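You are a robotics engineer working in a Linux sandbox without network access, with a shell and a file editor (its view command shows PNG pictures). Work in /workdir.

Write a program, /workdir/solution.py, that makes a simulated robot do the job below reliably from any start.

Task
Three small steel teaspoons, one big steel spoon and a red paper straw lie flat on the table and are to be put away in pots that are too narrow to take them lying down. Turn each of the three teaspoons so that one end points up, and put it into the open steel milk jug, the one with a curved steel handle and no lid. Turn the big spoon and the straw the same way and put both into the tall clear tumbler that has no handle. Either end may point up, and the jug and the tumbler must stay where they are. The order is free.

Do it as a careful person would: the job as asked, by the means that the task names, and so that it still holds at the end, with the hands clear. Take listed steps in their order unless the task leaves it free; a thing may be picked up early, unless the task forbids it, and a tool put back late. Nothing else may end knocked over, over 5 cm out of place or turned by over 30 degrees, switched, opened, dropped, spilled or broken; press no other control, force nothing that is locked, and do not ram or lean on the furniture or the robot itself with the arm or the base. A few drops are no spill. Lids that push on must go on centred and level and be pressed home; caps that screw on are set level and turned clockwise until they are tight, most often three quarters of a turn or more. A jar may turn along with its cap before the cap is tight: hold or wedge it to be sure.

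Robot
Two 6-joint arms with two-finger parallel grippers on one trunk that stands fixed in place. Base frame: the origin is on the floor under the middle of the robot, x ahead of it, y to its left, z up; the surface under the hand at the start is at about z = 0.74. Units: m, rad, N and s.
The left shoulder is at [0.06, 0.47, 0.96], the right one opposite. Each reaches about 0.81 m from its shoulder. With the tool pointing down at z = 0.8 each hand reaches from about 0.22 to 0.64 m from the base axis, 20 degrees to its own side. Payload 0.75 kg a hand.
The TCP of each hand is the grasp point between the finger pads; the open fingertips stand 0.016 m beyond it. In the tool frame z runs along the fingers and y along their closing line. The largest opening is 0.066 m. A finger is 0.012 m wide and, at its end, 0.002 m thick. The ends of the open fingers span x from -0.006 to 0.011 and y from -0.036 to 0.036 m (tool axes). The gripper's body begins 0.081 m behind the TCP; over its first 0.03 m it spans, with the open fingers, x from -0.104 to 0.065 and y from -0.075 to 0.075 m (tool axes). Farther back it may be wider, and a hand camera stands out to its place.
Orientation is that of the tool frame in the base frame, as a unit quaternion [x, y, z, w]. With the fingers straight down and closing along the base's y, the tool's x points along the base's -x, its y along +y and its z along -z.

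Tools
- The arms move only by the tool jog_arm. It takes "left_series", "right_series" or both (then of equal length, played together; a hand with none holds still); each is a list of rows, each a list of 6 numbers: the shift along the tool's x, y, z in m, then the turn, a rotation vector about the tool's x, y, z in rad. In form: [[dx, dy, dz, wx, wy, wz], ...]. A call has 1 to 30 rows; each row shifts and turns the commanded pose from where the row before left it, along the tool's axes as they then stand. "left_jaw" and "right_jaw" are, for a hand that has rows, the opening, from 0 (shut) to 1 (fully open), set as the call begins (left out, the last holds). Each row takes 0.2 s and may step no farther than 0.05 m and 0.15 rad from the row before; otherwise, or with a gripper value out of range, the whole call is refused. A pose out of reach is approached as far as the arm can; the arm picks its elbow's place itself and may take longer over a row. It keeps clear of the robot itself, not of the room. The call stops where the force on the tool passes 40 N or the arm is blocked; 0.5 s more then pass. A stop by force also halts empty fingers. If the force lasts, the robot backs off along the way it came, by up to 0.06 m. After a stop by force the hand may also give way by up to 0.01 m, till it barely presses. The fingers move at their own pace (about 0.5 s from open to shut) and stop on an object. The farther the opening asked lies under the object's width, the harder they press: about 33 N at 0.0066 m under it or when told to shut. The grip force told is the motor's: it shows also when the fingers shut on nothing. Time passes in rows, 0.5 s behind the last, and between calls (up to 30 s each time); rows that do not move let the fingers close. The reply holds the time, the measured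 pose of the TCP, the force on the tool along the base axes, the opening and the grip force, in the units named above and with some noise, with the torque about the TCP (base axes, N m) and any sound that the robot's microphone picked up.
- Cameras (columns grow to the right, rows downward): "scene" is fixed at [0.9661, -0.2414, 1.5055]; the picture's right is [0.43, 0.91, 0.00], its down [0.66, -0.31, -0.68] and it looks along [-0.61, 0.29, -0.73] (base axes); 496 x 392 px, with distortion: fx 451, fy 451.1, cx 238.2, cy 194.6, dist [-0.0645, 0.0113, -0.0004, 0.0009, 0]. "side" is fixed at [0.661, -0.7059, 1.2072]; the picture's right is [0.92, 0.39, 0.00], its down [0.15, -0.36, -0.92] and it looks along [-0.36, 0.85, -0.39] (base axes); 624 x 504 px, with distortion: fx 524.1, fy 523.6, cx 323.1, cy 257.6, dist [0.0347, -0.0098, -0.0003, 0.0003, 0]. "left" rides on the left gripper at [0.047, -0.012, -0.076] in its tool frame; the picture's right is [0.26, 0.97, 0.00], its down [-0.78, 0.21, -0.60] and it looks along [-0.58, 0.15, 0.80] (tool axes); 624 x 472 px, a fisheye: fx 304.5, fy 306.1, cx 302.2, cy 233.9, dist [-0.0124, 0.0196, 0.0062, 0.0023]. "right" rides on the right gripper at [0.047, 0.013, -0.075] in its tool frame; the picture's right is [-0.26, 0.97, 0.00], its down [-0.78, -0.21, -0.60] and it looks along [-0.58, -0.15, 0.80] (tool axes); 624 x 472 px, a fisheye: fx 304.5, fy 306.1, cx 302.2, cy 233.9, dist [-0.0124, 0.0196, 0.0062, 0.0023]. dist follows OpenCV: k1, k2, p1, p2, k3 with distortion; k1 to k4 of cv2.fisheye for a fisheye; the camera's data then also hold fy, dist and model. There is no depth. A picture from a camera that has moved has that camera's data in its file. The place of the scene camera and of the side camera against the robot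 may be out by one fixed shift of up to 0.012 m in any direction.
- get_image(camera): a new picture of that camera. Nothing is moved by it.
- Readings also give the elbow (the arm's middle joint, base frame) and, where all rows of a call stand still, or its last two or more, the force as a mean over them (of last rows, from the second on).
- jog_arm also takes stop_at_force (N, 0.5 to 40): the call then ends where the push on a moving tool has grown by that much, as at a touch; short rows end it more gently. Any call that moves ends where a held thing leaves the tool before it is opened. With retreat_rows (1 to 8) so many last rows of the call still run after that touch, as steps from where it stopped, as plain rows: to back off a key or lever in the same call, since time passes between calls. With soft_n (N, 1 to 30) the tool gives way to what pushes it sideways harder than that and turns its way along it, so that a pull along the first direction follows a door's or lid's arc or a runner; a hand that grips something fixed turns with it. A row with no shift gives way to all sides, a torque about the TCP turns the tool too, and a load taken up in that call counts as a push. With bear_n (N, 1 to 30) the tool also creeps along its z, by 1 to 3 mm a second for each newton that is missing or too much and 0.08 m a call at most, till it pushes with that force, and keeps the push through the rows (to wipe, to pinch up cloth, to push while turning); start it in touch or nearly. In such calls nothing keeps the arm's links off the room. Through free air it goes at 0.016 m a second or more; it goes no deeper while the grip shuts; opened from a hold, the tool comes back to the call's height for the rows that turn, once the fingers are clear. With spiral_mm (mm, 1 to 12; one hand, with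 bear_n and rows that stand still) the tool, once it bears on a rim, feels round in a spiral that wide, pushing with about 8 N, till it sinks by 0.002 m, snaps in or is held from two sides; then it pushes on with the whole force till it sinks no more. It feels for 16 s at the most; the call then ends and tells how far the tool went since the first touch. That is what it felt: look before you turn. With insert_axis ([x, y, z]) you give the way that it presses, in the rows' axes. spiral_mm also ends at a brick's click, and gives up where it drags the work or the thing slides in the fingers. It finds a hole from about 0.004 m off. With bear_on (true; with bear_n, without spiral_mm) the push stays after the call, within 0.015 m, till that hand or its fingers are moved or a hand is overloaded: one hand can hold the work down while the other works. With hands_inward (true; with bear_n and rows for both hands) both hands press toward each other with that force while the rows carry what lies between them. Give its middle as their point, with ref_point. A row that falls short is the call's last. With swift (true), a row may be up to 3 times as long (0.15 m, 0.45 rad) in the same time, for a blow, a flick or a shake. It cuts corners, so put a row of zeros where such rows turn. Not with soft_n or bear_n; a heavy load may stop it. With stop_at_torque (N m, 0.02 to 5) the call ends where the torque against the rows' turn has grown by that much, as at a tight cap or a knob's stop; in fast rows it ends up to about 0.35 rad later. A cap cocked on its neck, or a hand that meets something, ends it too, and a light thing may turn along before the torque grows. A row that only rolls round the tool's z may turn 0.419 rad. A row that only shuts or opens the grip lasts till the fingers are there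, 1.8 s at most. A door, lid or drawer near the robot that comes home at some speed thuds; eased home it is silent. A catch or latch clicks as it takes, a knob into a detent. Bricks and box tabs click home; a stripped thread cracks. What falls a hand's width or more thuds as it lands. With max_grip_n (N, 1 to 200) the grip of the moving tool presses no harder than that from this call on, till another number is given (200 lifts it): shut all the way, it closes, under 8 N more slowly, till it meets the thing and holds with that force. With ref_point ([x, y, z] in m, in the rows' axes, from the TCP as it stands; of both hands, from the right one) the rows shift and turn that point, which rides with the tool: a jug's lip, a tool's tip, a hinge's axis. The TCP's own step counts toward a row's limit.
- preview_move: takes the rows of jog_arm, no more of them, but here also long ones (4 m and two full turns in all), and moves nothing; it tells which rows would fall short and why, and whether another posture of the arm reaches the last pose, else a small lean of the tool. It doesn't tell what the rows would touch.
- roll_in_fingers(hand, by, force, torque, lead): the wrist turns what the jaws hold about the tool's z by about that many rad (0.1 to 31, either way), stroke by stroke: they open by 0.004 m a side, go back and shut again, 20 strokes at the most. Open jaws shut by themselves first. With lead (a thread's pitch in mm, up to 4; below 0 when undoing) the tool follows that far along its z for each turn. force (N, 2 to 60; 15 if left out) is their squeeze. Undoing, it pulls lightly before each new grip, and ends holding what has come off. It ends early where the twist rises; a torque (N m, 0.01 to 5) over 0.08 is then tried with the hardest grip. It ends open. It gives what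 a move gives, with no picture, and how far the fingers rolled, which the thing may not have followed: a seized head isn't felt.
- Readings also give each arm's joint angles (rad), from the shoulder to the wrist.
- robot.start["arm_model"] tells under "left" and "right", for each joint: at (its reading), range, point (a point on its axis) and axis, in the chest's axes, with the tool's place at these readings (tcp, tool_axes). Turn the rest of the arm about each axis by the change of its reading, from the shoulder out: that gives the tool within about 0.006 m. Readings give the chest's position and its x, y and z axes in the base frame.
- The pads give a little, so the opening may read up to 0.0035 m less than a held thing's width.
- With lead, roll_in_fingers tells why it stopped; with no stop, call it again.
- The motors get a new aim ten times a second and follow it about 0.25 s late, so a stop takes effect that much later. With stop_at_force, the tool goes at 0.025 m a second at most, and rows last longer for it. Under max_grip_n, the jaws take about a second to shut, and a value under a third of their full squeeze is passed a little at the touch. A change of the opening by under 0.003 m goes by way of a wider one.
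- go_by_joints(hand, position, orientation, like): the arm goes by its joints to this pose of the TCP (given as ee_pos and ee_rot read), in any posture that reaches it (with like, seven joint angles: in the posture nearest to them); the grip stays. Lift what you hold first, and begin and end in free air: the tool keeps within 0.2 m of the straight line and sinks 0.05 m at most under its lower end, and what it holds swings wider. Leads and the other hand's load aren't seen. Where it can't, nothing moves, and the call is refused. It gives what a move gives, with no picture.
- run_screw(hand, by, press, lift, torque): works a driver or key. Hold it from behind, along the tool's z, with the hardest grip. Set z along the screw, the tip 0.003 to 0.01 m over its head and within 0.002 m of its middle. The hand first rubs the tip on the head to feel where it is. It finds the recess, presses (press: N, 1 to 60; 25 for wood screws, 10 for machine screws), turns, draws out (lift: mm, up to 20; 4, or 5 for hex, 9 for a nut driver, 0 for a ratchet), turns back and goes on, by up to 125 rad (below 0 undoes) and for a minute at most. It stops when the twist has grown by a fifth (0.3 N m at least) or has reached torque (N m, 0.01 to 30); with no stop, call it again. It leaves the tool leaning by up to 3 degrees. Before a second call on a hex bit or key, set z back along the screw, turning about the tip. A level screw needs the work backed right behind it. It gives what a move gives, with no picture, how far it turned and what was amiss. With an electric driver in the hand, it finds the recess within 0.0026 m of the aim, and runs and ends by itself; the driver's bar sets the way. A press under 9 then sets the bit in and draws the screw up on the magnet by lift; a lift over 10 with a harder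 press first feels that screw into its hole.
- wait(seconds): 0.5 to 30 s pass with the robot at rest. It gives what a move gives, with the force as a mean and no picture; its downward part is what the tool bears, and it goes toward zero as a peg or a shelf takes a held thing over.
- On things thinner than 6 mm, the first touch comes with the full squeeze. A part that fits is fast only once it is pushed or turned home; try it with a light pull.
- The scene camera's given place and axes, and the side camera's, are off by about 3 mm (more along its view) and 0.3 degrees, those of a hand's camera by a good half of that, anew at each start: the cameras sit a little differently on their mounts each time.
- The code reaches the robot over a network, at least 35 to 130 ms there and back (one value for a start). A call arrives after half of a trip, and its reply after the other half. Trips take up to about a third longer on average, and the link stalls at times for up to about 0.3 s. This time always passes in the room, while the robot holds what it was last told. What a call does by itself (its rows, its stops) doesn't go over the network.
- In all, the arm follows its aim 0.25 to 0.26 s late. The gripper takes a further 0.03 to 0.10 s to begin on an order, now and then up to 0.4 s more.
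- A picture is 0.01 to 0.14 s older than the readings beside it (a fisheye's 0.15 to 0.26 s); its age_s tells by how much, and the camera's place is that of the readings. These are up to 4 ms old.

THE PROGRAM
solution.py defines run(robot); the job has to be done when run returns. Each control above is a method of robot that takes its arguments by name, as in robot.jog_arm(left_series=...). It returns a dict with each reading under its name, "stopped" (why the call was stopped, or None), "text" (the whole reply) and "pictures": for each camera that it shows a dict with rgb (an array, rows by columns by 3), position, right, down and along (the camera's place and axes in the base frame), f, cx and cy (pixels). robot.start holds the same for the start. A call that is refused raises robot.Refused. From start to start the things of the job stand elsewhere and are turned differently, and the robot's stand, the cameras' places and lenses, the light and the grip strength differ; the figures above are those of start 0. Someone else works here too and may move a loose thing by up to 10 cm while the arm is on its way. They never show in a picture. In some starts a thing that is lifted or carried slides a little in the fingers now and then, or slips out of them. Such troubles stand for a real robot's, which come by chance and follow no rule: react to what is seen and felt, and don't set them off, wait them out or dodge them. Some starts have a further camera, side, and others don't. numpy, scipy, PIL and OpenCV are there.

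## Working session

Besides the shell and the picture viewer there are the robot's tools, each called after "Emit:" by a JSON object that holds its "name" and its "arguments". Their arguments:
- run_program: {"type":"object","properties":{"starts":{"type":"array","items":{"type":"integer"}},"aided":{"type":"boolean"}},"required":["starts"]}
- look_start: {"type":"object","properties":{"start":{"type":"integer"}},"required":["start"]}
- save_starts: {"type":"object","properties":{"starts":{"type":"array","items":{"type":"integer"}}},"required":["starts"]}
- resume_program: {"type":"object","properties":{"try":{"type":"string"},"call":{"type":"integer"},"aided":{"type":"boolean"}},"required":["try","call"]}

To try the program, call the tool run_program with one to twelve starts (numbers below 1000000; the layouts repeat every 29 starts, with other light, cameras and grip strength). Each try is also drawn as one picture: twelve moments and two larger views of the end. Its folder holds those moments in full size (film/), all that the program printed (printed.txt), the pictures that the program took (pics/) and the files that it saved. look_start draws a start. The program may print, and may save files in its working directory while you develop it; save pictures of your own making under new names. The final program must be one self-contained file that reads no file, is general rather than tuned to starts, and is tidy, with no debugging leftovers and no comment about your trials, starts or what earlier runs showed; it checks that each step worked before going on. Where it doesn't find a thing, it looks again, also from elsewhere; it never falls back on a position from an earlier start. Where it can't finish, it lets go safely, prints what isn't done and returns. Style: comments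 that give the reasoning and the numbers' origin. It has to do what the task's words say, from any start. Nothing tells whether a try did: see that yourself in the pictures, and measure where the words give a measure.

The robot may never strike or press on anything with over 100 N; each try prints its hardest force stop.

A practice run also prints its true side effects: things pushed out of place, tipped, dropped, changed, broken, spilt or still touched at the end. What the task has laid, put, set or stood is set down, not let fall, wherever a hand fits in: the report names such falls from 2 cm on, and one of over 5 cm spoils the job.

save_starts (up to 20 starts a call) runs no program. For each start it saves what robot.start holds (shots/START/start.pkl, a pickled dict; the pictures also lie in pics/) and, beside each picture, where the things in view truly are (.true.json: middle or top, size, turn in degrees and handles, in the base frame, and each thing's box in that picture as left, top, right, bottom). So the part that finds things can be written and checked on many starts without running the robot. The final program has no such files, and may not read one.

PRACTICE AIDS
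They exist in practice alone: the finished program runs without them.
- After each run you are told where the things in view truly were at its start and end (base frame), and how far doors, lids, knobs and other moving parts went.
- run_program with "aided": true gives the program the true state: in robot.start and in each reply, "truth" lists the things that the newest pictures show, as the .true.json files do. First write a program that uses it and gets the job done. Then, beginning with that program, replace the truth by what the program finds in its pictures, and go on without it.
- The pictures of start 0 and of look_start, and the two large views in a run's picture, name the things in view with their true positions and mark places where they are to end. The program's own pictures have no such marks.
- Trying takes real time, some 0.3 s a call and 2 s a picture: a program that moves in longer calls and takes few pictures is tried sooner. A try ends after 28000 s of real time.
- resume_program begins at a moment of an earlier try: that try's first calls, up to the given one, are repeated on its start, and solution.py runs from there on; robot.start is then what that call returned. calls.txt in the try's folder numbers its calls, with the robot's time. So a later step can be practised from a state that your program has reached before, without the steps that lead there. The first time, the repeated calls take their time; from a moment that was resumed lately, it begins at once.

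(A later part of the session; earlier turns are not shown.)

```bash
cd /workdir; ls; wc -l src/*.py; cat dev/build.sh; cat src/10_base.py src/20_arm.py
```

```text
dev
pics
runs
shots
solution.py
src
start0
v
  141 src/10_base.py
  140 src/20_arm.py
  148 src/30_view.py
  125 src/40_calibrate.py
  360 src/50_find.py
  296 src/60_plan.py
  338 src/70_job.py
 1548 total
#!/bin/bash
cd /workdir
if [ "$1" = final ]; then cat src/*.py > solution.py; else cat src/*.py dev/rec.py > solution.py; fi
python3 -c "import ast;ast.parse(open('solution.py').read())"; wc -l solution.py
from dataclasses import dataclass, field, replace
from itertools import combinations, product

import cv2
import numpy as np
from scipy.spatial.transform import Rotation

UP = np.array([0.0, 0.0, 1.0])
TABLE = 0.74                  # height of the table top, from the robot's description
FULL_GAP = 0.066              # largest opening of the fingers
FINGERTIP = 0.016             # the fingertips stand this far beyond the TCP
JOINTS = [0, 1, 3, 4, 5, 6]   # of the seven readings, the third is a dummy


class Setback(Exception):
    """A step didn't work out; the caller makes the hands safe and looks again."""


# ---------------------------------------------------------------- geometry

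def rot(vector):
    return Rotation.from_rotvec(vector).as_matrix()


def rotvec(matrix):
    return Rotation.from_matrix(matrix).as_rotvec()


def norm(v):
    return np.linalg.norm(v, axis=-1)


def unit(v):
    v = np.asarray(v, float)
    return v / norm(v)[..., None]


def level(heading):
    """The level unit vector(s) of that heading."""
    heading = np.asarray(heading, float)
    return np.stack([np.cos(heading), np.sin(heading), 0 * heading], -1)


def heading_of(v):
    return np.arctan2(v[..., 1], v[..., 0])


def wrapped(angle, period=2 * np.pi):
    return (angle + period / 2) % period - period / 2


def all_of(*choices):
    """Every combination of the choices, as one flat array for each."""
    return [grid.ravel() for grid in np.meshgrid(*choices, indexing="ij")]


def at_height(xy, z):
    xy = np.asarray(xy, float)[..., :2]
    return np.concatenate([xy, np.zeros_like(xy[..., :1]) + z], -1)


def tool_frame(heading, pitch, roll=0.0):
    """The tool's axes with its -x side toward `heading`, and its fingers swung by `pitch`
    from straight down toward that side; `roll` then leans it about the heading."""
    heading, pitch, roll = np.broadcast_arrays(heading, pitch, roll)
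    ahead = level(heading)
    up = np.cos(roll)[..., None] * UP + np.sin(roll)[..., None] * np.cross(ahead, UP)
    cos, sin = np.cos(pitch)[..., None], np.sin(pitch)[..., None]
    x, z = -cos * ahead - sin * up, sin * ahead - cos * up
    return np.stack([x, np.cross(z, x), z], -1)


def hanging_frame(heading, dip):
    """The tool's axes with its -x side down and its fingers pointing toward `heading`,
    `dip` below the level. A thing that sticks out on the -x side then hangs down."""
    return tool_frame(np.asarray(heading) + np.pi, np.asarray(dip) - np.pi / 2)


# ---------------------------------------------------------------- the arms

class Kinematics:
    """Forward and inverse kinematics of one arm, for arrays of postures or poses."""

    def __init__(self, model, chest):
        self.at = np.array(model["at"])[JOINTS]
        self.limits = np.array(model["range"])[JOINTS]
        self.axes = unit(np.array(model["axis"])[JOINTS])
        self.points = np.array(model["point"])[JOINTS] + chest
        self.tcp = np.array(model["tcp"]) + chest
        self.tool = Rotation.from_matrix(np.array(model["tool_axes"]).T).as_matrix()
        self.shoulder, elbow, wrist = self.points[[1, 2, 4]]
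        self.lengths = norm(elbow - self.shoulder), norm(wrist - elbow)
        self.wrist_in_tool = self.tool.T @ (wrist - self.tcp)
        self.azimuth = heading_of(wrist - self.shoulder)
        out = level(self.azimuth)
        self.slopes = [np.arctan2(v[2], v @ out) for v in (elbow - self.shoulder, wrist - elbow)]
        forearm = self.forearm_axes(self.azimuth, self.slopes[1])
        self.signs = np.sign([self.axes[0, 2], self.axes[3] @ forearm[0],
                              self.axes[5] @ self.tool[:, 2]])
        self.straight = forearm @ self.forward(np.r_[self.at[:3], 0, 0, 0])[1]

    @staticmethod
    def forearm_axes(azimuth, slope):
        along = level(azimuth) * np.cos(slope)[..., None] + UP * np.sin(slope)[..., None]
        across = level(azimuth + np.pi / 2)
        return np.stack([along, across, np.cross(along, across)], -2)

    def forward(self, q):
        """The TCP, the tool's axes, and a point and the direction of each joint's axis."""
        turn, shift, points, axes = np.eye(3), np.zeros(q.shape[:-1] + (3,)), [], []
        for k, (axis, point) in enumerate(zip(self.axes, self.points)):
            points.append(turn @ point + shift)
            angle = (q[..., k] - self.at[k])[..., None, None]
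            cross = np.cross(np.eye(3), axis)
            turn = turn @ (np.eye(3) + np.sin(angle) * cross + (1 - np.cos(angle)) * cross @ cross)
            shift = points[-1] - turn @ point
            axes.append(turn @ axis)
        return turn @ self.tcp + shift, turn @ self.tool, np.stack(points, -2), np.stack(axes, -2)

    def inverse(self, tcp, tool):
        """The elbow-up posture with a positive wrist bend, or NaN where there is none.

        Keeping to one branch, 12 degrees clear of the straight wrist, means that no path between
        two postures crosses the singularity, where the arm would pick its own way. The last
        12 mm of reach and 6 degrees of each range are left for corrections."""
        upper, lower = self.lengths
        reach = tcp + tool @ self.wrist_in_tool - self.shoulder
        span = np.clip(norm(reach), 0.05, upper + lower - 1e-6)
        azimuth, rise = heading_of(reach), np.arcsin(reach[..., 2] / norm(reach))
        first = rise + np.arccos((upper ** 2 + span ** 2 - lower ** 2) / (2 * upper * span))
        second = rise - np.arccos((lower ** 2 + span ** 2 - upper ** 2) / (2 * lower * span))
        m = self.forearm_axes(azimuth, second) @ tool @ self.straight.T
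        q = np.stack([self.at[0] + self.signs[0] * (azimuth - self.azimuth),
                      self.at[1] + self.slopes[0] - first,
                      self.at[2] + self.slopes[1] - self.slopes[0] - second + first,
                      self.signs[1] * np.arctan2(m[..., 1, 0], -m[..., 2, 0]),
                      np.arccos(np.clip(m[..., 0, 0], -1, 1)),
                      self.signs[2] * np.arctan2(m[..., 0, 1], m[..., 0, 2])], -1)
        spare = np.minimum(q - self.limits[:, 0], self.limits[:, 1] - q).min(-1)
        good = (span < upper + lower - 0.012) & (spare > np.radians(6)) & (q[..., 4] > np.radians(12))
        return np.where(good[..., None], q, np.nan)


class Arm:
    """One arm, commanded in true joint angles: the readings plus calibrated offsets."""

    # Friction holds a soft joint this far short of its command, whichever way it last turned.
    # Like the sag below, it is the measured gap between commands and readings.
    FRICTION = np.radians([0.18, 0.95, 0.48, 0.3, 0.3, 0.33])

    def __init__(self, robot, name):
        self.robot, self.name = robot, name
        self.side = 1 if name == "left" else -1
        self.kin = Kinematics(robot.start["arm_model"][name], np.array(robot.start["chest position"]))
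        # Calibration: joint offsets, a shift of the whole arm, and the camera's turn and shift
        # on its mount.
        self.errors = np.zeros(15)
        self.held = None
        self.note(robot.start)
        self.rebase()

    def note(self, reply):
        self.reply = reply
        self.reading = np.array(reply[self.name + "_joint angles"])[JOINTS]
        self.gap = reply[self.name + "_finger_gap"]
        self.gripping = self.gap < RELEASE_GAP - 0.002 or reply[self.name + "_grip_force"] > 5

    def rebase(self):
        """Take the measured pose for the commanded one, which it roughly is after a stop."""
        self.aim, self.drag, self.trim = self.reading.copy(), np.zeros(6), np.zeros(6)
        self.command = self.kin.forward(self.reading)[:2]
        self.in_step = False

    def take_over(self):
        """Rows add to the commanded pose, which is never told; so command a known one."""
        self.rebase()
        self.in_step = True
        tcp, tool = self.command_for(self.aim)
        self.note(self.robot.go_by_joints(hand=self.name, position=tcp.tolist(),
                                          orientation=Rotation.from_matrix(tool).as_quat().tolist(),
                                          like=list(self.reply[self.name + "_joint angles"])))
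        self.command = tcp, tool

    @property
    def q(self):
        return self.reading + self.errors[:6]

    @property
    def goal(self):
        return self.aim + self.errors[:6]

    def pose(self, q=None):
        tcp, tool = self.kin.forward(self.q if q is None else q)[:2]
        return tcp + self.errors[6:9], tool

    def balls(self):
        """Balls, in tool axes, that cover the hand and what it holds."""
        return np.vstack([hand_balls(self.gap)] + ([self.held.balls()] if self.held else []))

    def posture(self, tcp, tool):
        return self.kin.inverse(tcp - self.errors[6:9], tool)

    def line(self, start, tcp, tool, step):
        """Postures along the straight way from the posture `start` to a pose."""
        tcp0, tool0 = self.pose(start)
        turn = rotvec(tool @ tool0.T)
        count = int(max(norm(tcp - tcp0) / step, norm(turn) / 0.08)) + 1
        share = np.arange(1, count + 1)[:, None] / count
        return self.posture(tcp0 + share * (tcp - tcp0), rot(share * turn) @ tool0)

    def sweep(self, start, end):
        """Postures from one to another with all joints in step, one row's worth apart."""
        fine = start + np.linspace(0, 1, 21)[:, None] * (end - start)
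        tcp, tool = self.pose(fine)
        turns = norm(rotvec(tool[1:] @ tool[:-1].transpose(0, 2, 1)))
        count = int(20 * max(norm(np.diff(tcp, axis=0)).max() / 0.035, turns.max() / 0.13,
                             np.abs(end - start).max() / 20 / 0.15)) + 1
        return start + np.arange(1, count + 1)[:, None] / count * (end - start)

    def rows_to(self, command):
        """Rows that take the commanded pose to `command`, within the limits of a row."""
        (tcp0, tool0), (tcp, tool) = self.command, command
        turn = rotvec(tool0.T @ tool)
        count = int(max(norm(tcp - tcp0) / 0.048, norm(turn) / 0.145)) + 1
        self.command = command
        return [[*((tool0 @ rot(turn * k / count)).T @ (tcp - tcp0) / count), *(turn / count)]
                for k in range(count)]

    def send(self, rows, gap=None):
        for first in range(0, len(rows), 30):
            order = {self.name + "_series": [[float(v) for v in row] for row in rows[first:first + 30]]}
            if gap is not None:
                order[self.name + "_jaw"] = min(1.0, gap / FULL_GAP)
            self.note(self.robot.jog_arm(**order))
            if self.reply["stopped"] or "as far as the arm can" in self.reply["text"]:
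                self.rebase()
                if "left the tool" in (self.reply["stopped"] or ""):
                    self.held = None
                raise Setback(f"the {self.name} arm stopped: {self.reply['stopped'] or 'out of reach'}")

    def command_for(self, aim):
        """The pose to command for the joints to come to rest at the readings `aim`."""
        # Gravity bends the elbow by 0.4 degrees, the shoulder by 4 for each metre of lever.
        tcp, _, points, _ = self.kin.forward(aim)
        lever = norm(((tcp + points[4]) / 2 - points[1])[:2])
        sag = np.radians([0, 4 * lever - 0.4, 0.4, 0, 0, 0])
        return self.kin.forward(aim - sag + self.drag + self.trim)[:2]

    def follow(self, postures, gap=None):
        """Go through the postures, commanding each joint ahead by its sag and friction."""
        if np.isnan(postures).any():
            raise Setback(f"the {self.name} arm can't reach that far")
        rows = []
        for aim in postures - self.errors[:6]:
            # Friction swings over to its other side within the first half degree of a reversal.
            self.drag = np.clip(self.drag + 4 * (aim - self.aim), -self.FRICTION, self.FRICTION)
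            self.aim = aim
            rows += self.rows_to(self.command_for(aim))
        self.send(rows, gap)

    def move(self, tcp, tool, step=0.015, gap=None):
        self.follow(self.line(self.goal, tcp, tool, step), gap)

    def make_up(self):
        """Let a move that goes on the same way make up for what the joints are short of their aim."""
        self.trim = np.clip(self.trim + self.aim - self.reading, -0.025, 0.025)
        self.aim = self.reading.copy()

    def ease(self):
        """Stop pressing and stay: the force reading is then free of friction, and far from a stop."""
        self.aim, self.drag, self.trim = self.reading.copy(), np.zeros(6), np.zeros(6)
        self.send(self.rows_to(self.command_for(self.aim)))

    def rise(self, height):
        """Straight up from wherever the hand is."""
        tcp, tool = self.command
        self.send([row for share in np.linspace(0, 1, int(height / 0.015) + 2)[1:]
                   for row in self.rows_to((tcp + share * height * UP, tool))])

    def set_gap(self, gap):
        self.send([[0.0] * 6] * 2, gap)
```

```bash
cd /workdir; cat src/30_view.py src/40_calibrate.py
```

```text
# ---------------------------------------------------------------- the robot's shape

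# The plate that the arms stand on, as the cameras show it: front, underside, top, half width.
PLATE_FRONT, PLATE_UNDER, PLATE_TOP, PLATE_HALF = 0.174, 0.771, 0.834, 0.58
CAMERA_IN_TOOL = np.array([0.047, 0.0, -0.076])
# Balls (x, y, z, radius; tool axes) that cover the gripper's body: the large housing on its -x
# side, the rail, the motor and wrist, and the small camera on the +x side.
HOUSING_BALLS = np.array([(-0.093, -0.008, -0.114, 0.025), (-0.093, 0.008, -0.114, 0.025), (-0.06, 0.0, -0.122, 0.02)])
BODY_BALLS = np.array(
    [(x, y, -0.092, 0.017) for x in (-0.02, 0.02) for y in (-0.06, -0.03, 0.0, 0.03, 0.06)]
    + [(0.0, y, -0.072, 0.012) for y in (-0.066, 0.066)]
    + [(-0.005, 0.0, z, 0.04) for z in (-0.125, -0.16, -0.2)]
    + [(0.054, y, -0.084, 0.013) for y in (-0.01, 0.01)])
# Cross-sections of a finger from its tip back: z, least and greatest x, thickness.
FINGER_SECTIONS = np.array([(0.016, -0.005, 0.008, 0.002), (-0.012, -0.017, 0.019, 0.014),
                            (-0.044, -0.03, 0.031, 0.024), (-0.07, -0.022, 0.022, 0.027)])


def finger_balls(gap):
    """Balls along both edges of both fingers, at this opening."""
    z = np.array([0.013, 0.004, -0.008, -0.024, -0.044, -0.062])
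    low, high, thick = (np.interp(-z, -FINGER_SECTIONS[:, 0], FINGER_SECTIONS[:, k]) for k in (1, 2, 3))
    radius = np.maximum(thick / 2, 0.003)
    return np.concatenate([np.column_stack([x, side * (gap + thick) / 2, z, radius])
                           for side in (1, -1) for x in (low + radius, high - radius)])


def arm_balls(arm, q, in_tool):
    """Centres and radii of the balls `in_tool`, and of the forearm and upper arm, at postures q."""
    tcp, tool, points, _ = arm.kin.forward(q)
    shoulder, elbow, wrist = (points[..., k:k + 1, :] for k in (1, 2, 4))
    share = np.linspace(0.15, 1, 6)[:, None]
    centres = np.concatenate([tcp[..., None, :] + in_tool[:, :3] @ np.swapaxes(tool, -1, -2),
                              wrist + share * (elbow - wrist), elbow + share * (shoulder - elbow)], -2)
    return centres + arm.errors[6:9], np.r_[in_tool[:, 3], [0.04] * 12]


def hand_balls(gap):
    return np.vstack([finger_balls(gap), BODY_BALLS, HOUSING_BALLS])


# ---------------------------------------------------------------- pictures

class View:
    """A picture, its lens, and the best known pose of its camera."""

    def __init__(self, picture, arms, carrier, error):
        self.rgb = np.asarray(picture["rgb"], np.float32)
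        self.focal = np.array([picture["f"], picture.get("fy", picture["f"])])
        self.centre = np.array([picture["cx"], picture["cy"]])
        self.dist = np.array(picture.get("dist", np.zeros(5)), float)
        self.fisheye = picture.get("model") == "fisheye"
        axes = np.column_stack([picture["right"], picture["down"], picture["along"]])
        self.told = np.array(picture["position"], float), Rotation.from_matrix(axes).as_matrix()
        self.carrier, self.error = carrier, error
        self.states = [(arm, arm.reading.copy(), arm.gap) for arm in arms]
        if carrier:
            self.reading, self.gap = carrier.reading.copy(), carrier.gap
            tcp, tool = carrier.kin.forward(self.reading)[:2]
            self.mount = tool.T @ (self.told[0] - tcp), tool.T @ self.told[1]
        self.correct()

    def correct(self):
        """Set the pose from the arm's calibration and the view's own error (a turn and a shift)."""
        place, axes = self.told
        if self.carrier:
            errors = self.carrier.errors
            tcp, tool = self.carrier.pose(self.reading + errors[:6])
            place, axes = tcp + tool @ (self.mount[0] + errors[12:]), tool @ rot(errors[9:12]) @ self.mount[1]
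        self.place, self.axes = place + self.error[3:], rot(self.error[:3]) @ axes
        self.clear = None

    def lens(self, ray):
        """Pixels of directions given in the camera's axes; far outside for those out of view."""
        d = self.dist
        off_axis = np.hypot(ray[..., 0], ray[..., 1]) + 1e-12
        angle = np.arctan2(off_axis, ray[..., 2])
        if self.fisheye:
            a = np.minimum(angle, 1.6)
            bent = a * (1 + a ** 2 * (d[0] + a ** 2 * (d[1] + a ** 2 * (d[2] + a ** 2 * d[3]))))
            flat = ray[..., :2] * (bent / off_axis)[..., None]
        else:
            # Beyond 1 rad, far outside the picture, the distortion polynomial would fold back.
            r = np.tan(np.minimum(angle, 1.0))
            x, y = ray[..., 0] * r / off_axis, ray[..., 1] * r / off_axis
            gain = 1 + r ** 2 * (d[0] + r ** 2 * (d[1] + r ** 2 * d[4]))
            flat = np.stack([x * gain + 2 * d[2] * x * y + d[3] * (r ** 2 + 2 * x * x),
                             y * gain + 2 * d[3] * x * y + d[2] * (r ** 2 + 2 * y * y)], -1)
        return flat * self.focal + self.centre

    def project(self, points):
        return self.lens((points - self.place) @ self.axes)

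    def sample(self, image, points):
        """The values of an image of this view at 3D points (an array of rows of points)."""
        pixels = self.project(points).astype(np.float32)
        return cv2.remap(image, pixels[..., 0], pixels[..., 1], cv2.INTER_LINEAR)

    def unhidden(self):
        """1 where the picture shows the room, 0 where it shows the robot or the lens's dark rim."""
        if self.clear is not None:
            return self.clear
        mask = np.ones(self.rgb.shape[:2], np.uint8)
        if self.fisheye:
            rows, columns = np.indices(mask.shape)
            mask[np.hypot(columns - self.centre[0], rows - self.centre[1]) > 1.1 * self.focal[0]] = 0
        for arm, reading, gap in self.states:
            if arm is self.carrier:
                continue
            centres, radii = arm_balls(arm, reading + arm.errors[:6], hand_balls(gap))
            sizes = 1.1 * self.focal[0] * (radii + 0.004) / norm(centres - self.place)
            for pixel, size in zip(self.project(centres), sizes):
                cv2.circle(mask, (int(pixel[0]), int(pixel[1])), int(size) + 1, 0, -1)
        if self.carrier:
            self.hide_own_fingers(mask)
        mask[:2] = mask[-2:] = mask[:, :2] = mask[:, -2:] = 0
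        self.clear = mask.astype(np.float32)
        return self.clear

    def hide_own_fingers(self, mask):
        """Blank the fingers slice by slice (the fisheye bends their edges), and the rail."""
        def blank(points):
            pixels = self.lens((points - self.mount[0]) @ self.mount[1])
            cv2.fillConvexPoly(mask, cv2.convexHull(pixels.reshape(-1, 2).astype(np.int32)), 0)

        z = np.linspace(FINGERTIP, -0.07, 16)
        low, high, thick = (np.interp(-z, -FINGER_SECTIONS[:, 0], FINGER_SECTIONS[:, k]) for k in (1, 2, 3))
        for side in (1, -1):
            corners = np.stack([np.column_stack([x, side * (self.gap / 2 + y), z])
                                for x in (low, high) for y in (0 * thick, thick)], 1)
            for k in range(len(z) - 1):
                blank(corners[k:k + 2])
        for y in np.arange(-0.08, 0.08, 0.01):
            blank(np.array([(0.012, y + dy, z) for dy in (0, 0.01) for z in (-0.065, -0.09)]))
        # The camera sits up to 2 mm off its told place, which is 6 pixels at the fingertips.
        mask[:] = cv2.erode(mask, np.ones((11, 11), np.uint8))

    def sees(self, points):
        """Whether the robot leaves the view of these points (an array of rows of points) free."""
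        free = self.sample(self.unhidden(), points) > 0.99
        # Where the sight line is level with the plate, it must be in front of it or beside it.
        for height in (PLATE_UNDER, PLATE_TOP):
            share = (height - points[..., 2]) / np.maximum(self.place[2] - points[..., 2], 1e-3)
            x, y = (points[..., k] + share * (self.place[k] - points[..., k]) for k in (0, 1))
            free &= (share < 0) | (x > PLATE_FRONT + 0.004) | (np.abs(y) > PLATE_HALF)
        return free


# ---------------------------------------------------------------- calibration

CELL = 0.002   # of the maps of the table; about one pixel of the fixed cameras
GRID = np.stack(np.meshgrid(np.arange(0.12, 0.82, CELL), np.arange(-0.56, 0.56, CELL), indexing="ij"), -1)


def blur(image, sigma, weight=None):
    if weight is None:
        return cv2.GaussianBlur(image, (0, 0), sigma)
    weight = weight.astype(np.float32)
    return blur(image * weight, sigma) / (blur(weight, sigma) + 1e-4)


def steepness(view, points):
    """The sine of the angle at which the view looks down on the points."""
    return (view.place[2] - points[..., 2]) / norm(points - view.place)


def grain_map(view):
    """The fine pattern of the table as seen from above, and where the view shows it."""
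    points = at_height(GRID, TABLE)
    seen = view.sees(points) & (steepness(view, points) > 0.35)
    light = view.sample(np.log(blur(view.rgb[..., 0] + view.rgb[..., 1], 0.7) + 10), points)
    # Wood grain has a contrast of about 4 %; stronger edges are cut down to count no more.
    return np.tanh((blur(light, 0.7, seen) - blur(light, 4, seen)) / 0.04) * seen, seen


def match_patches(first, second, search):
    """For patches of one grain map: their place, their place in another, and a weight matrix.

    The weight follows the shape of the correlation peak, as grain fixes only the way across it."""
    half, stride = 20, 32
    shared = cv2.blur((first[1] & second[1]).astype(np.float32), (2 * half + 1,) * 2)
    padded = np.pad(second[0], search)
    for i, j in np.argwhere(shared[half:-half:stride, half:-half:stride] > 0.75) * stride:
        score = cv2.matchTemplate(padded[i:i + 2 * (half + search) + 1, j:j + 2 * (half + search) + 1],
                                  first[0][i:i + 2 * half + 1, j:j + 2 * half + 1], cv2.TM_CCOEFF_NORMED)
        a, b = np.unravel_index(score.argmax(), score.shape)
        if score[a, b] < 0.45 or min(a, b) == 0 or max(a, b) == 2 * search:
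            continue
        peak = score[a - 1:a + 2, b - 1:b + 2].astype(float)
        slope = np.array([peak[2, 1] - peak[0, 1], peak[1, 2] - peak[1, 0]]) / 2
        twist = (peak[0, 2] + peak[2, 0] - peak[0, 0] - peak[2, 2]) / 4
        bend = np.array([[2 * peak[1, 1] - peak[0, 1] - peak[2, 1], twist],
                         [twist, 2 * peak[1, 1] - peak[1, 0] - peak[1, 2]]])
        sharpness, ways = np.linalg.eigh(bend)
        if sharpness[0] > 1e-4:
            shift = np.clip(np.linalg.solve(bend, slope), -1, 1) + [a - search, b - search]
            place = GRID[i + half, j + half]
            yield place, place + CELL * shift, (ways * np.sqrt(sharpness / (1.05 - peak[1, 1]))).T * 3 / CELL


def table_hits(view, rays):
    """Where rays (camera's axes) meet the table, and how that moves with the view's error."""
    rays = rays @ view.axes.T
    rays = rays * ((TABLE - view.place[2]) / rays[:, 2:])
    by_shift = np.zeros((len(rays), 2, 3))
    by_shift[:, 0, 0] = by_shift[:, 1, 1] = 1
    by_shift[:, :, 2] = -rays[:, :2] / rays[:, 2:]
    by_turn = np.cross(rays[:, None], by_shift)
    return (view.place + rays)[:, :2], np.concatenate([by_turn, by_shift], -1)


def pose_by_arm_errors(view):
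    """How a hand camera's turn and place change with each of its arm's errors."""
    place, axes, columns = view.place, view.axes, []
    for k in range(len(view.carrier.errors)):
        view.carrier.errors[k] += 1e-4
        view.correct()
        columns.append(np.r_[rotvec(view.axes @ axes.T), view.place - place] / 1e-4)
        view.carrier.errors[k] -= 1e-4
    view.correct()
    return np.column_stack(columns)


def calibrate(views, arms):
    """Find the errors of arms and cameras that make all views agree on the table's pattern.

    This is a bundle adjustment on a plane. It returns the share of matches that agree."""
    # Expected sizes, from the robot's description: tools 2 to 6 degrees and some millimetres
    # off, hand cameras 0.2 degrees and 2 mm on their mounts, fixed ones 0.3 degrees and 12 mm.
    # What is left for the single picture of a hand is sag and play.
    unknowns = {id(arm.errors): (arm.errors, [0.025] * 6 + [0.004] * 3 + [0.003] * 3 + [0.0017] * 3)
                for arm in arms}
    for view in views:
        unknowns[id(view.error)] = view.error, [0.005] * 3 + [0.002 if view.carrier else 0.007] * 3
    ends = np.cumsum([len(values) for values, _ in unknowns.values()])
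    slots = {key: slice(end - len(unknowns[key][0]), end) for key, end in zip(unknowns, ends)}
    stiffness = np.concatenate([sizes for _, sizes in unknowns.values()]) ** -2.0
    agreeing = 0.0
    for search, leniency in ((22, 20), (10, 5), (4, 2)):
        maps, pairs = [grain_map(view) for view in views], []
        for i, j in combinations(range(len(views)), 2):
            found = [np.array(column) for column in zip(*match_patches(maps[i], maps[j], search))]
            if found:
                rays = [(at_height(xy, TABLE) - views[k].place) @ views[k].axes for k, xy in zip((i, j), found)]
                pairs.append((i, j, rays, found[2]))
        chains = np.zeros((len(views), 6, ends[-1]))
        for view, chain in zip(views, chains):
            chain[:, slots[id(view.error)]] = np.eye(6)
            if view.carrier:
                chain[:, slots[id(view.carrier.errors)]] = pose_by_arm_errors(view)
        for turn in range(14):
            normal = np.diag(stiffness)
            pull = stiffness * np.concatenate([values for values, _ in unknowns.values()])
            trusts = [np.zeros(1)]
            for i, j, rays, weights in pairs:
                (a, by_a), (b, by_b) = table_hits(views[i], rays[0]), table_hits(views[j], rays[1])
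                misses = (weights @ (a - b)[..., None])[..., 0]
                # Tall things and reflections give false matches: trust shrinks with the miss,
                # ever more strictly. Patches overlap and pairs share views, so each counts a third.
                trusts.append(1 / (1 + (norm(misses) / max(1, leniency * 0.7 ** turn)) ** 2))
                rows = (weights @ np.concatenate([by_a, -by_b], -1)).reshape(-1, 12)
                weighted, chain = rows.T * np.repeat(trusts[-1], 2) / 3, np.vstack(chains[[i, j]])
                normal += chain.T @ (weighted @ rows) @ chain
                pull += chain.T @ (weighted @ misses.ravel())
            step = np.linalg.solve(normal, pull)
            for key, (values, _) in unknowns.items():
                values -= step[slots[key]]
            for view in views:
                view.correct()
            agreeing = np.mean(np.concatenate(trusts) > 0.3)
    return agreeing
```

```bash
cd /workdir; cat src/50_find.py
```

```text
# ---------------------------------------------------------------- the things and how to find them

@dataclass(frozen=True)
class Kind:
    """Something to be put away. Sizes here and below are as the cameras measure them."""
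    name: str
    length: float
    pot: str
    count: int

    @property
    def is_spoon(self):
        return "spoon" in self.name

    @property
    def safe_depth(self):
        """With its tip this far under a rim, its centre of mass is inside and it can't topple out."""
        return self.length * (0.39 if self.is_spoon else 0.47)

    def half_width(self, share):
        """At shares of the length, from -0.5 (the handle's end) to 0.5 (the bowl's tip)."""
        if not self.is_spoon:
            return 0.003 + 0 * share
        bowl = 0.103 * np.sqrt(np.maximum(1 - ((share - 0.34) / 0.16) ** 2, 0))
        return self.length * np.maximum(bowl, 0.022 - 0.026 * share)


# In the order of the work. The teaspoons go first, while nothing tall is in the hands' way. The straw
# has to reach the tumbler's floor to stay in, so it goes before the spoon's bowl lies there.
KINDS = [Kind("teaspoon", 0.14, "jug", 3), Kind("straw", 0.197, "tumbler", 1),
         Kind("big spoon", 0.189, "tumbler", 1)]


@dataclass(eq=False)
class Thing:
    """A thing that lies on the table: its middle, and the heading of the end that is to go down."""
    kind: Kind
    place: np.ndarray
    heading: float
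    score: float = 0.0

    def points(self, along, across=0.0):
        along, across = np.broadcast_arrays(along, across)
        return self.place[..., None, :] + turned(np.stack([along, across], -1), self.heading)

    def distance(self, places):
        """From the thing's middle line."""
        along, across = np.moveaxis(turned(places - self.place, -self.heading), -1, 0)
        return np.hypot(np.maximum(np.abs(along) - self.kind.length / 2, 0), across)

    def covers(self, other):
        """Whether both are fits to the same thing: a good part of this one lies on the other."""
        return np.mean(other.distance(self.points(np.linspace(-0.5, 0.5, 30) * self.kind.length)) < 0.008) > 0.3


@dataclass(eq=False)
class Pot:
    """The jug or the tumbler: its axis, and the heading of the jug's spout."""
    name: str
    rim: float
    radius: float
    spout: float
    place: np.ndarray = None
    heading: float = 0.0
    contents: list = field(default_factory=list)

    def outline(self):
        """Points of the rim, about the axis, with the spout toward x."""
        angles = np.linspace(-np.pi, np.pi, 40, endpoint=False)
        radii = self.radius + self.spout * np.maximum(1 - np.abs(angles), 0) ** 2
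        return radii[:, None] * level(angles)[:, :2]


def empty_pots():
    return {"jug": Pot("jug", 0.849, 0.035, 0.009), "tumbler": Pot("tumbler", 0.854, 0.038, 0.0)}


def turned(points, heading):
    cos, sin, x, y = np.cos(heading), np.sin(heading), points[..., 0], points[..., 1]
    return np.stack([cos * x - sin * y, sin * x + cos * y], -1)


def read_map(image, points):
    """A map's values at places given as an array of rows of points."""
    cells = ((points[..., :2] - GRID[0, 0]) / CELL).astype(np.float32)
    return cv2.remap(image, cells[..., 1], cells[..., 0], cv2.INTER_LINEAR, borderMode=cv2.BORDER_REPLICATE)


def best_fits(score, places, headings, count):
    """Up to `count` separate peaks of score(places, headings), each as (value, place, heading)."""
    batches = np.array_split(np.arange(len(places)), len(places) // 20000 + 1)
    peaks, fits = np.concatenate([score(places[batch], headings[batch]) for batch in batches]), []
    steps = np.column_stack(all_of(range(-2, 3), range(-2, 3), range(-2, 3)))
    while len(fits) < count and np.isfinite(peaks).any():
        place, heading = places[peaks.argmax()], headings[peaks.argmax()]
        peaks[(norm(places - place) < 0.02) & (np.abs(wrapped(headings - heading)) < 1)] = -np.inf
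        for size in (0.002, 0.001, 0.0005):
            near = place + size * steps[:, :2], heading + size / 0.05 * steps[:, 2]
            fine = score(*near)
            place, heading = near[0][fine.argmax()], near[1][fine.argmax()]
        fits.append((float(fine.max()), place, heading))
    return fits


def doubled_edges(channels, faint):
    """Edges as vectors of twice their normal's angle, so that both flanks of a thin line count
    alike. Their length is 0.5 for a step of `faint` a cell, and 1 for any strong one."""
    down, across = np.gradient(channels, axis=(0, 1))
    doubled = np.dstack([(down ** 2 - across ** 2).sum(-1), (2 * down * across).sum(-1)])
    return doubled / ((down ** 2 + across ** 2).sum(-1, keepdims=True) + faint ** 2)


def edge_strength(edges, normal):
    return edges[..., 0] * np.cos(2 * normal) + edges[..., 1] * np.sin(2 * normal)


def rim_edges(views, height):
    """The edges that the views agree on at this height. Those at other heights fall on different
    places in each view and average out."""
    points = at_height(GRID, height)
    total, count = 0, 0.3
    for view in views:
        seen = view.sees(points) & (steepness(view, points) > 0.3)
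        light = view.sample(np.log(view.rgb.sum(-1) + 30), points)
        total = total + doubled_edges(light[..., None], 0.04) * seen[..., None]
        count = count + seen
    return blur((total / count[..., None]).astype(np.float32), 0.6)


def fit_rim(pot, views, places, headings):
    """The best fit of the pot's rim among these places and headings: score, place, heading."""
    edges, outline = rim_edges(views, pot.rim), pot.outline()
    normals = heading_of(np.roll(outline, 1, 0) - np.roll(outline, -1, 0)) + np.pi / 2

    def score(places, headings):
        def at(offset):
            points = places[:, None] + turned(outline + offset * level(normals)[:, :2], headings[:, None])
            return edge_strength(read_map(edges, points), normals + headings[:, None])

        # A rim is a thin line, and it shows all round, not on a part of the outline only.
        sectors = (at(0.0) - (at(0.006) + at(-0.006)) / 2).reshape(len(places), 10, -1).mean(-1)
        return sectors.mean(1) - 0.5 * sectors.std(1)

    return best_fits(score, np.repeat(places, len(headings), 0), np.tile(headings, len(places)), 1)[0]


def colour_channels(rgb):
    """Log brightness and warmth (red over blue), in units of what tells steel from wood."""
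    total = rgb.sum(-1) + 30
    return np.dstack([np.log(total) / 0.4, (rgb[..., 0] - rgb[..., 2]) / total / 0.08])


def behind_pots(view, points, pots):
    """Whether the sight lines to the points pass through an opaque pot or its handle."""
    hidden = np.zeros(points.shape[:-1], bool)
    for pot in pots:
        for height in np.linspace(TABLE + 0.01, pot.rim, 5):
            share = (height - points[..., 2:]) / (view.place[2] - points[..., 2:])
            hidden |= norm((points + share * (view.place - points))[..., :2] - pot.place) < pot.radius + 0.01
    return hidden


def local_median(channels, seen, width):
    """The median of each colour channel in a window so many cells wide."""
    medians = []
    for channel in channels.transpose(2, 0, 1):
        filled = np.where(seen, channel, blur(channel, 8, seen))
        levels = np.clip((filled + 2) * 12, 0, 255).astype(np.uint8)
        medians.append((cv2.medianBlur(levels, width) + 0.5) / 12 - 2)
    return np.dstack(medians)


def top_views(views, pots):
    """Each view's colours as seen from above, and its weight: resolution and steepness, 0 if hidden."""
    points = at_height(GRID, TABLE)
    for view in views:
        slope = steepness(view, points)
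        seen = view.sees(points) & (slope > 0.3) & ~behind_pots(view, points, pots)
        seen &= GRID[..., 0] > PLATE_FRONT + 0.002
        weight = seen * slope ** 2 * view.focal[0] / norm(points - view.place) / 1000
        yield view.sample(view.rgb, points), weight.astype(np.float32)


def weighted_mean(pairs, unseen):
    """The mean of maps, each with a map of its weights; `unseen` where none has any."""
    total, weights = 0.002 * unseen, 0.002
    for image, weight in pairs:
        total, weights = total + image * weight[..., None], weights + weight[..., None]
    return (total / weights).astype(np.float32)


def past(view, height):
    """Where the view's sight lines through the map's places at this height meet the table."""
    return view.place[:2] + (GRID - view.place[:2]) * (view.place[2] - TABLE) / (view.place[2] - TABLE - height)


def table_maps(views, pots):
    """What the views agree on at the height of a handle's end (3 mm) and of a neck or bowl (12 mm).

    The four channels: how much a place differs from the table round it (0 to 1), its edges, and
    whether it is hidden. Then the redness: 0.09 on the straw's stripes taken together, 0 on steel."""
    tops, cues = list(top_views(views, pots)), []
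    for rgb, weight in tops:
        channels = colour_channels(rgb)
        # 70 mm is near twice the width of the big spoon's bowl, so the median passes over it.
        odd = norm(channels - local_median(channels, weight > 0, 35)) ** 2
        edges = doubled_edges(blur(channels, 0.5), 0.15)
        cues.append((np.dstack([odd / (odd + 0.5), edges, 0 * odd]), weight))
    maps = [weighted_mean(([read_map(image, past(view, height)) for image in cue] for view, cue in zip(views, cues)),
                          np.float32([0, 0, 0, 1])) for height in (0.003, 0.012)]
    colour = weighted_mean(([read_map(image, past(view, 0.004)) for image in top] for view, top in zip(views, tops)),
                           np.float32([100] * 3))
    return *maps, (colour @ np.float32([1, -2, 1])) / (colour.sum(-1) + 30)


def clutter_heights(views, pots):
    """How high whatever stands on each place reaches: up to where the views see the table past it."""
    tops = list(top_views(views, pots))
    # Only the table and the towel are wide enough to set the median of a 140 mm window.
    ground = local_median(colour_channels(weighted_mean(tops, np.float32([100] * 3))), sum(top[1] for top in tops) > 0, 71)
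    votes = []
    for rgb, weight in tops:
        gaps = colour_channels(cv2.medianBlur(rgb, 5)) - ground
        # Each camera has its own gain and cast.
        gaps -= np.median(gaps[weight > 0], 0) if weight.any() else 0
        votes.append(np.dstack([(norm(gaps) < 1) & (weight > 0), weight > 0]).astype(np.float32))
    heights, standing = np.zeros(GRID.shape[:2]), True
    for height in np.arange(0.01, 0.15, 0.01):
        clear, seen = sum(read_map(vote, past(view, height)) for view, vote in zip(views, votes)).transpose(2, 0, 1)
        standing &= clear < 0.25 * seen
        heights[standing] = height + 0.005
    # Along the plate too few views tell a thing from glare or from the floor past the table's edge.
    return heights * (GRID[..., 0] > PLATE_FRONT + 0.1)


def fit_things(kind, maps, places, axes):
    """The best fits of the kind's outline among these places, lying about along these axes."""
    (low, high, redness), length = maps, kind.length
    circle = level(np.radians(np.linspace(-140, 140, 12)))[:, :2]
    bowl_axes = np.array([0.16, 0.103]) * length
    outside = 0.009   # this far from an outline, its blur and its shadow have ended

    def score(places, headings):
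        things = Thing(kind, places, headings[:, None])

        def at(image, along, across=0.0, normal=np.pi / 2):
            """Oddness, the strength of edges with that normal, and hiddenness, for each thing and point."""
            cue = read_map(image, things.points(along, across))
            return cue[..., 0], edge_strength(cue[..., 1:3], normal + things.heading), cue[..., 3]

        def contrast(odd, edge, beyond):
            # Edges count most: they last where glare or mirrored wood wipes out the colours.
            return 0.3 * (odd - beyond[0]) + 0.7 * (edge - 0.4 * beyond[1])

        def shaft(image, along):
            half = kind.half_width(np.clip(along / length, -0.5, 0.1))
            odd, _, hidden = at(image, along)
            edge = np.minimum(at(image, along, half + 0.001)[1], at(image, along, -half - 0.001)[1])
            beyond = np.add(at(image, along, half + outside), at(image, along, -half - outside)) / 2
            return contrast(odd, edge, beyond), hidden

        def end(sign):
            values, hidden = shaft(low, sign * (length / 2 + np.array([-0.012, -0.005, 0.005, 0.011, 0.02])))
            _, edge, _ = at(low, np.array([sign * length / 2]), normal=0.0)
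            step = values[:, :2].mean(1) - np.maximum(values[:, 2:], 0).mean(1) + 0.4 * edge[:, 0]
            return step[:, None], hidden[:, 1:3].max(1, keepdims=True)

        def bowl():
            (odd, _, _), (_, edge, hidden), beyond = (
                at(high, *([0.34 * length, 0] + (bowl_axes + margin) * circle).T, heading_of(circle / bowl_axes))
                for margin in (-0.004, 0, outside))
            return contrast(odd, edge, beyond), hidden

        if kind.is_spoon:
            handle = shaft(low, np.linspace(-0.45, -0.25, 4) * length), shaft(high, np.linspace(-0.15, 0.12, 5) * length)
            parts = [np.concatenate(handle, -1), end(-1), bowl()]
        else:
            parts = [shaft(low, np.linspace(-0.45, 0.45, 14) * length), end(-1), end(1)]
        # What is out of sight counts as a fair fit in its part, and lowers the whole.
        seen = 1 - np.hstack([hidden for _, hidden in parts]).mean(1)
        parts = [values * (1 - hidden) + 0.45 * hidden for values, hidden in parts]
        parts = [values.mean(1) - 0.5 * values.std(1) for values in parts]
        # The straw's stripes repeat every 10 mm, so its samples are spaced otherwise.
        red = read_map(redness, things.points(np.linspace(0.24 if kind.is_spoon else -0.45, 0.45, 26) * length)).mean(1)
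        tint = np.clip(1.4 - np.abs(red) / 0.06 if kind.is_spoon else red / 0.06, 0.4, 1)
        # Each part has to be there: a bright line or a blob alone makes no spoon.
        return (np.mean(parts, 0) + np.min(parts, 0)) / 2 * tint * seen

    # The straw's spiral stripes turn its edges by up to 20 degrees.
    turns = np.radians(np.add.outer([0, 180], range(-12, 13, 4)).ravel() if kind.is_spoon else range(-24, 25, 4))
    fits = best_fits(score, np.repeat(places, len(turns), 0), np.add.outer(axes, turns).ravel(), 12)
    return [Thing(kind, place, heading, value) for value, place, heading in fits]


def likely_places(maps, area):
    """A thing's middle lies on a ridge of odd places; the edges round it tell the way it runs."""
    both = (maps[0] + maps[1]) / 2
    odd, edges = both[..., 0], blur(both[..., 1:3], 4)
    likely = (odd > blur(odd, 3) + 0.03) & (norm(edges) > 0.1) & area
    return GRID[likely], heading_of(edges[likely]) / 2 + np.pi / 2


def find_things(views, pots, area, kinds, least):
    """What lies on the table, the surest first. A clear fit scores 0.4 to 0.8, chance up to 0.28."""
    maps = table_maps(views, pots)
    places, axes = likely_places(maps, area)
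    if not len(places):
        return []
    found = []
    for thing in sorted((thing for kind in kinds for thing in fit_things(kind, maps, places, axes)),
                        key=lambda thing: -thing.score):
        if thing.score > least and not any(thing.covers(other) for other in found):
            found.append(thing)
    return found


def novelty(view, other):
    """Where a picture shows something that another from the same place doesn't (0 to 1)."""
    new, old = (colour_channels(blur(picture.rgb, 0.8)) for picture in (view, other))
    # Exposure and glare change whole regions, far wider than a spoon's bowl (20 pixels).
    new -= local_median(new - old, np.ones(new.shape[:2], bool), 51)
    # A resting arm creeps by up to a pixel, so any value found in a 3 by 3 window is no news.
    window = np.ones((3, 3))
    gap = norm(new - np.clip(new, cv2.erode(old, window), cv2.dilate(old, window))) ** 2
    return (gap / (gap + 0.25 ** 2)).astype(np.float32)


def sight_hold(hold, shots):
    """How the thing really lies in the hand, from two pictures between which only that hand moved.

    `shots` holds (view, tcp, tool) for each. The fingers let the thing slide and swing only in
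    their middle plane, so it is looked for there, as a line that starts at the pads."""
    way = unit(hold.tip - hold.top)
    grip = hold.top + way * (-hold.top[0] / way[0])
    swings, reaches = np.radians(np.arange(-75, 76)), np.arange(0.016, hold.kind.length, 0.002)
    ways = rot(swings[:, None] * [0, 1, 0]) @ way
    # A spoon is bent by up to 6 mm either way.
    asides = np.arange(-3, 4)[:, None] * 0.002 * np.cross(ways, [0, 1, 0])[:, None, None]
    plane = (grip + reaches[:, None, None] * ways[:, None, None] + asides).reshape(len(swings), -1, 3)
    shown = np.array([view.sample(novelty(view, other), tcp + plane @ tool.T)
                      for (view, tcp, tool), (other, _, _) in zip(shots, shots[::-1])])
    # The fingers differ between the pictures too; near them, nothing counts for a line or against it.
    breadth = np.interp(-plane[..., 2], -FINGER_SECTIONS[:, 0], FINGER_SECTIONS[:, 2], left=0)
    shown = np.where(np.abs(plane[..., 0]) < breadth + 0.004, 0.3, shown.mean(0)).reshape(len(swings), len(reaches), -1)
    sums = np.cumsum(0.7 * shown.max(-1) + 0.3 * shown.mean(-1) - 0.3, 1)
    k, n = np.unravel_index(sums.argmax(), sums.shape)
    tip = grip + reaches[n] * ways[k]
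    return replace(hold, tip=tip, top=tip - hold.kind.length * ways[k]), sums[k, n] / (n + 1) + 0.3


def sight_standing(kind, pot, view, before):
    """How clearly the view shows a thing that stands in a clear pot and wasn't in the picture
    before: the share of its length, 0.9 or more if it is there, 0.4 by chance."""
    lean, back, aside = all_of(np.radians(np.arange(0, 360, 3)), [0.01, 0.016, 0.022, 0.028], [-0.008, 0.0, 0.008])
    foot = at_height(pot.place + turned(np.column_stack([-back, aside]), lean), POT_FLOOR + 0.003)
    crossing = at_height(pot.place + (pot.radius - 0.004) * level(lean)[:, :2], pot.rim)
    line = foot[:, None] + np.linspace(0.05, 0.97, 40)[:, None] * kind.length * unit(crossing - foot)[:, None]
    return view.sample(novelty(view, before), line).mean(1).max()
```

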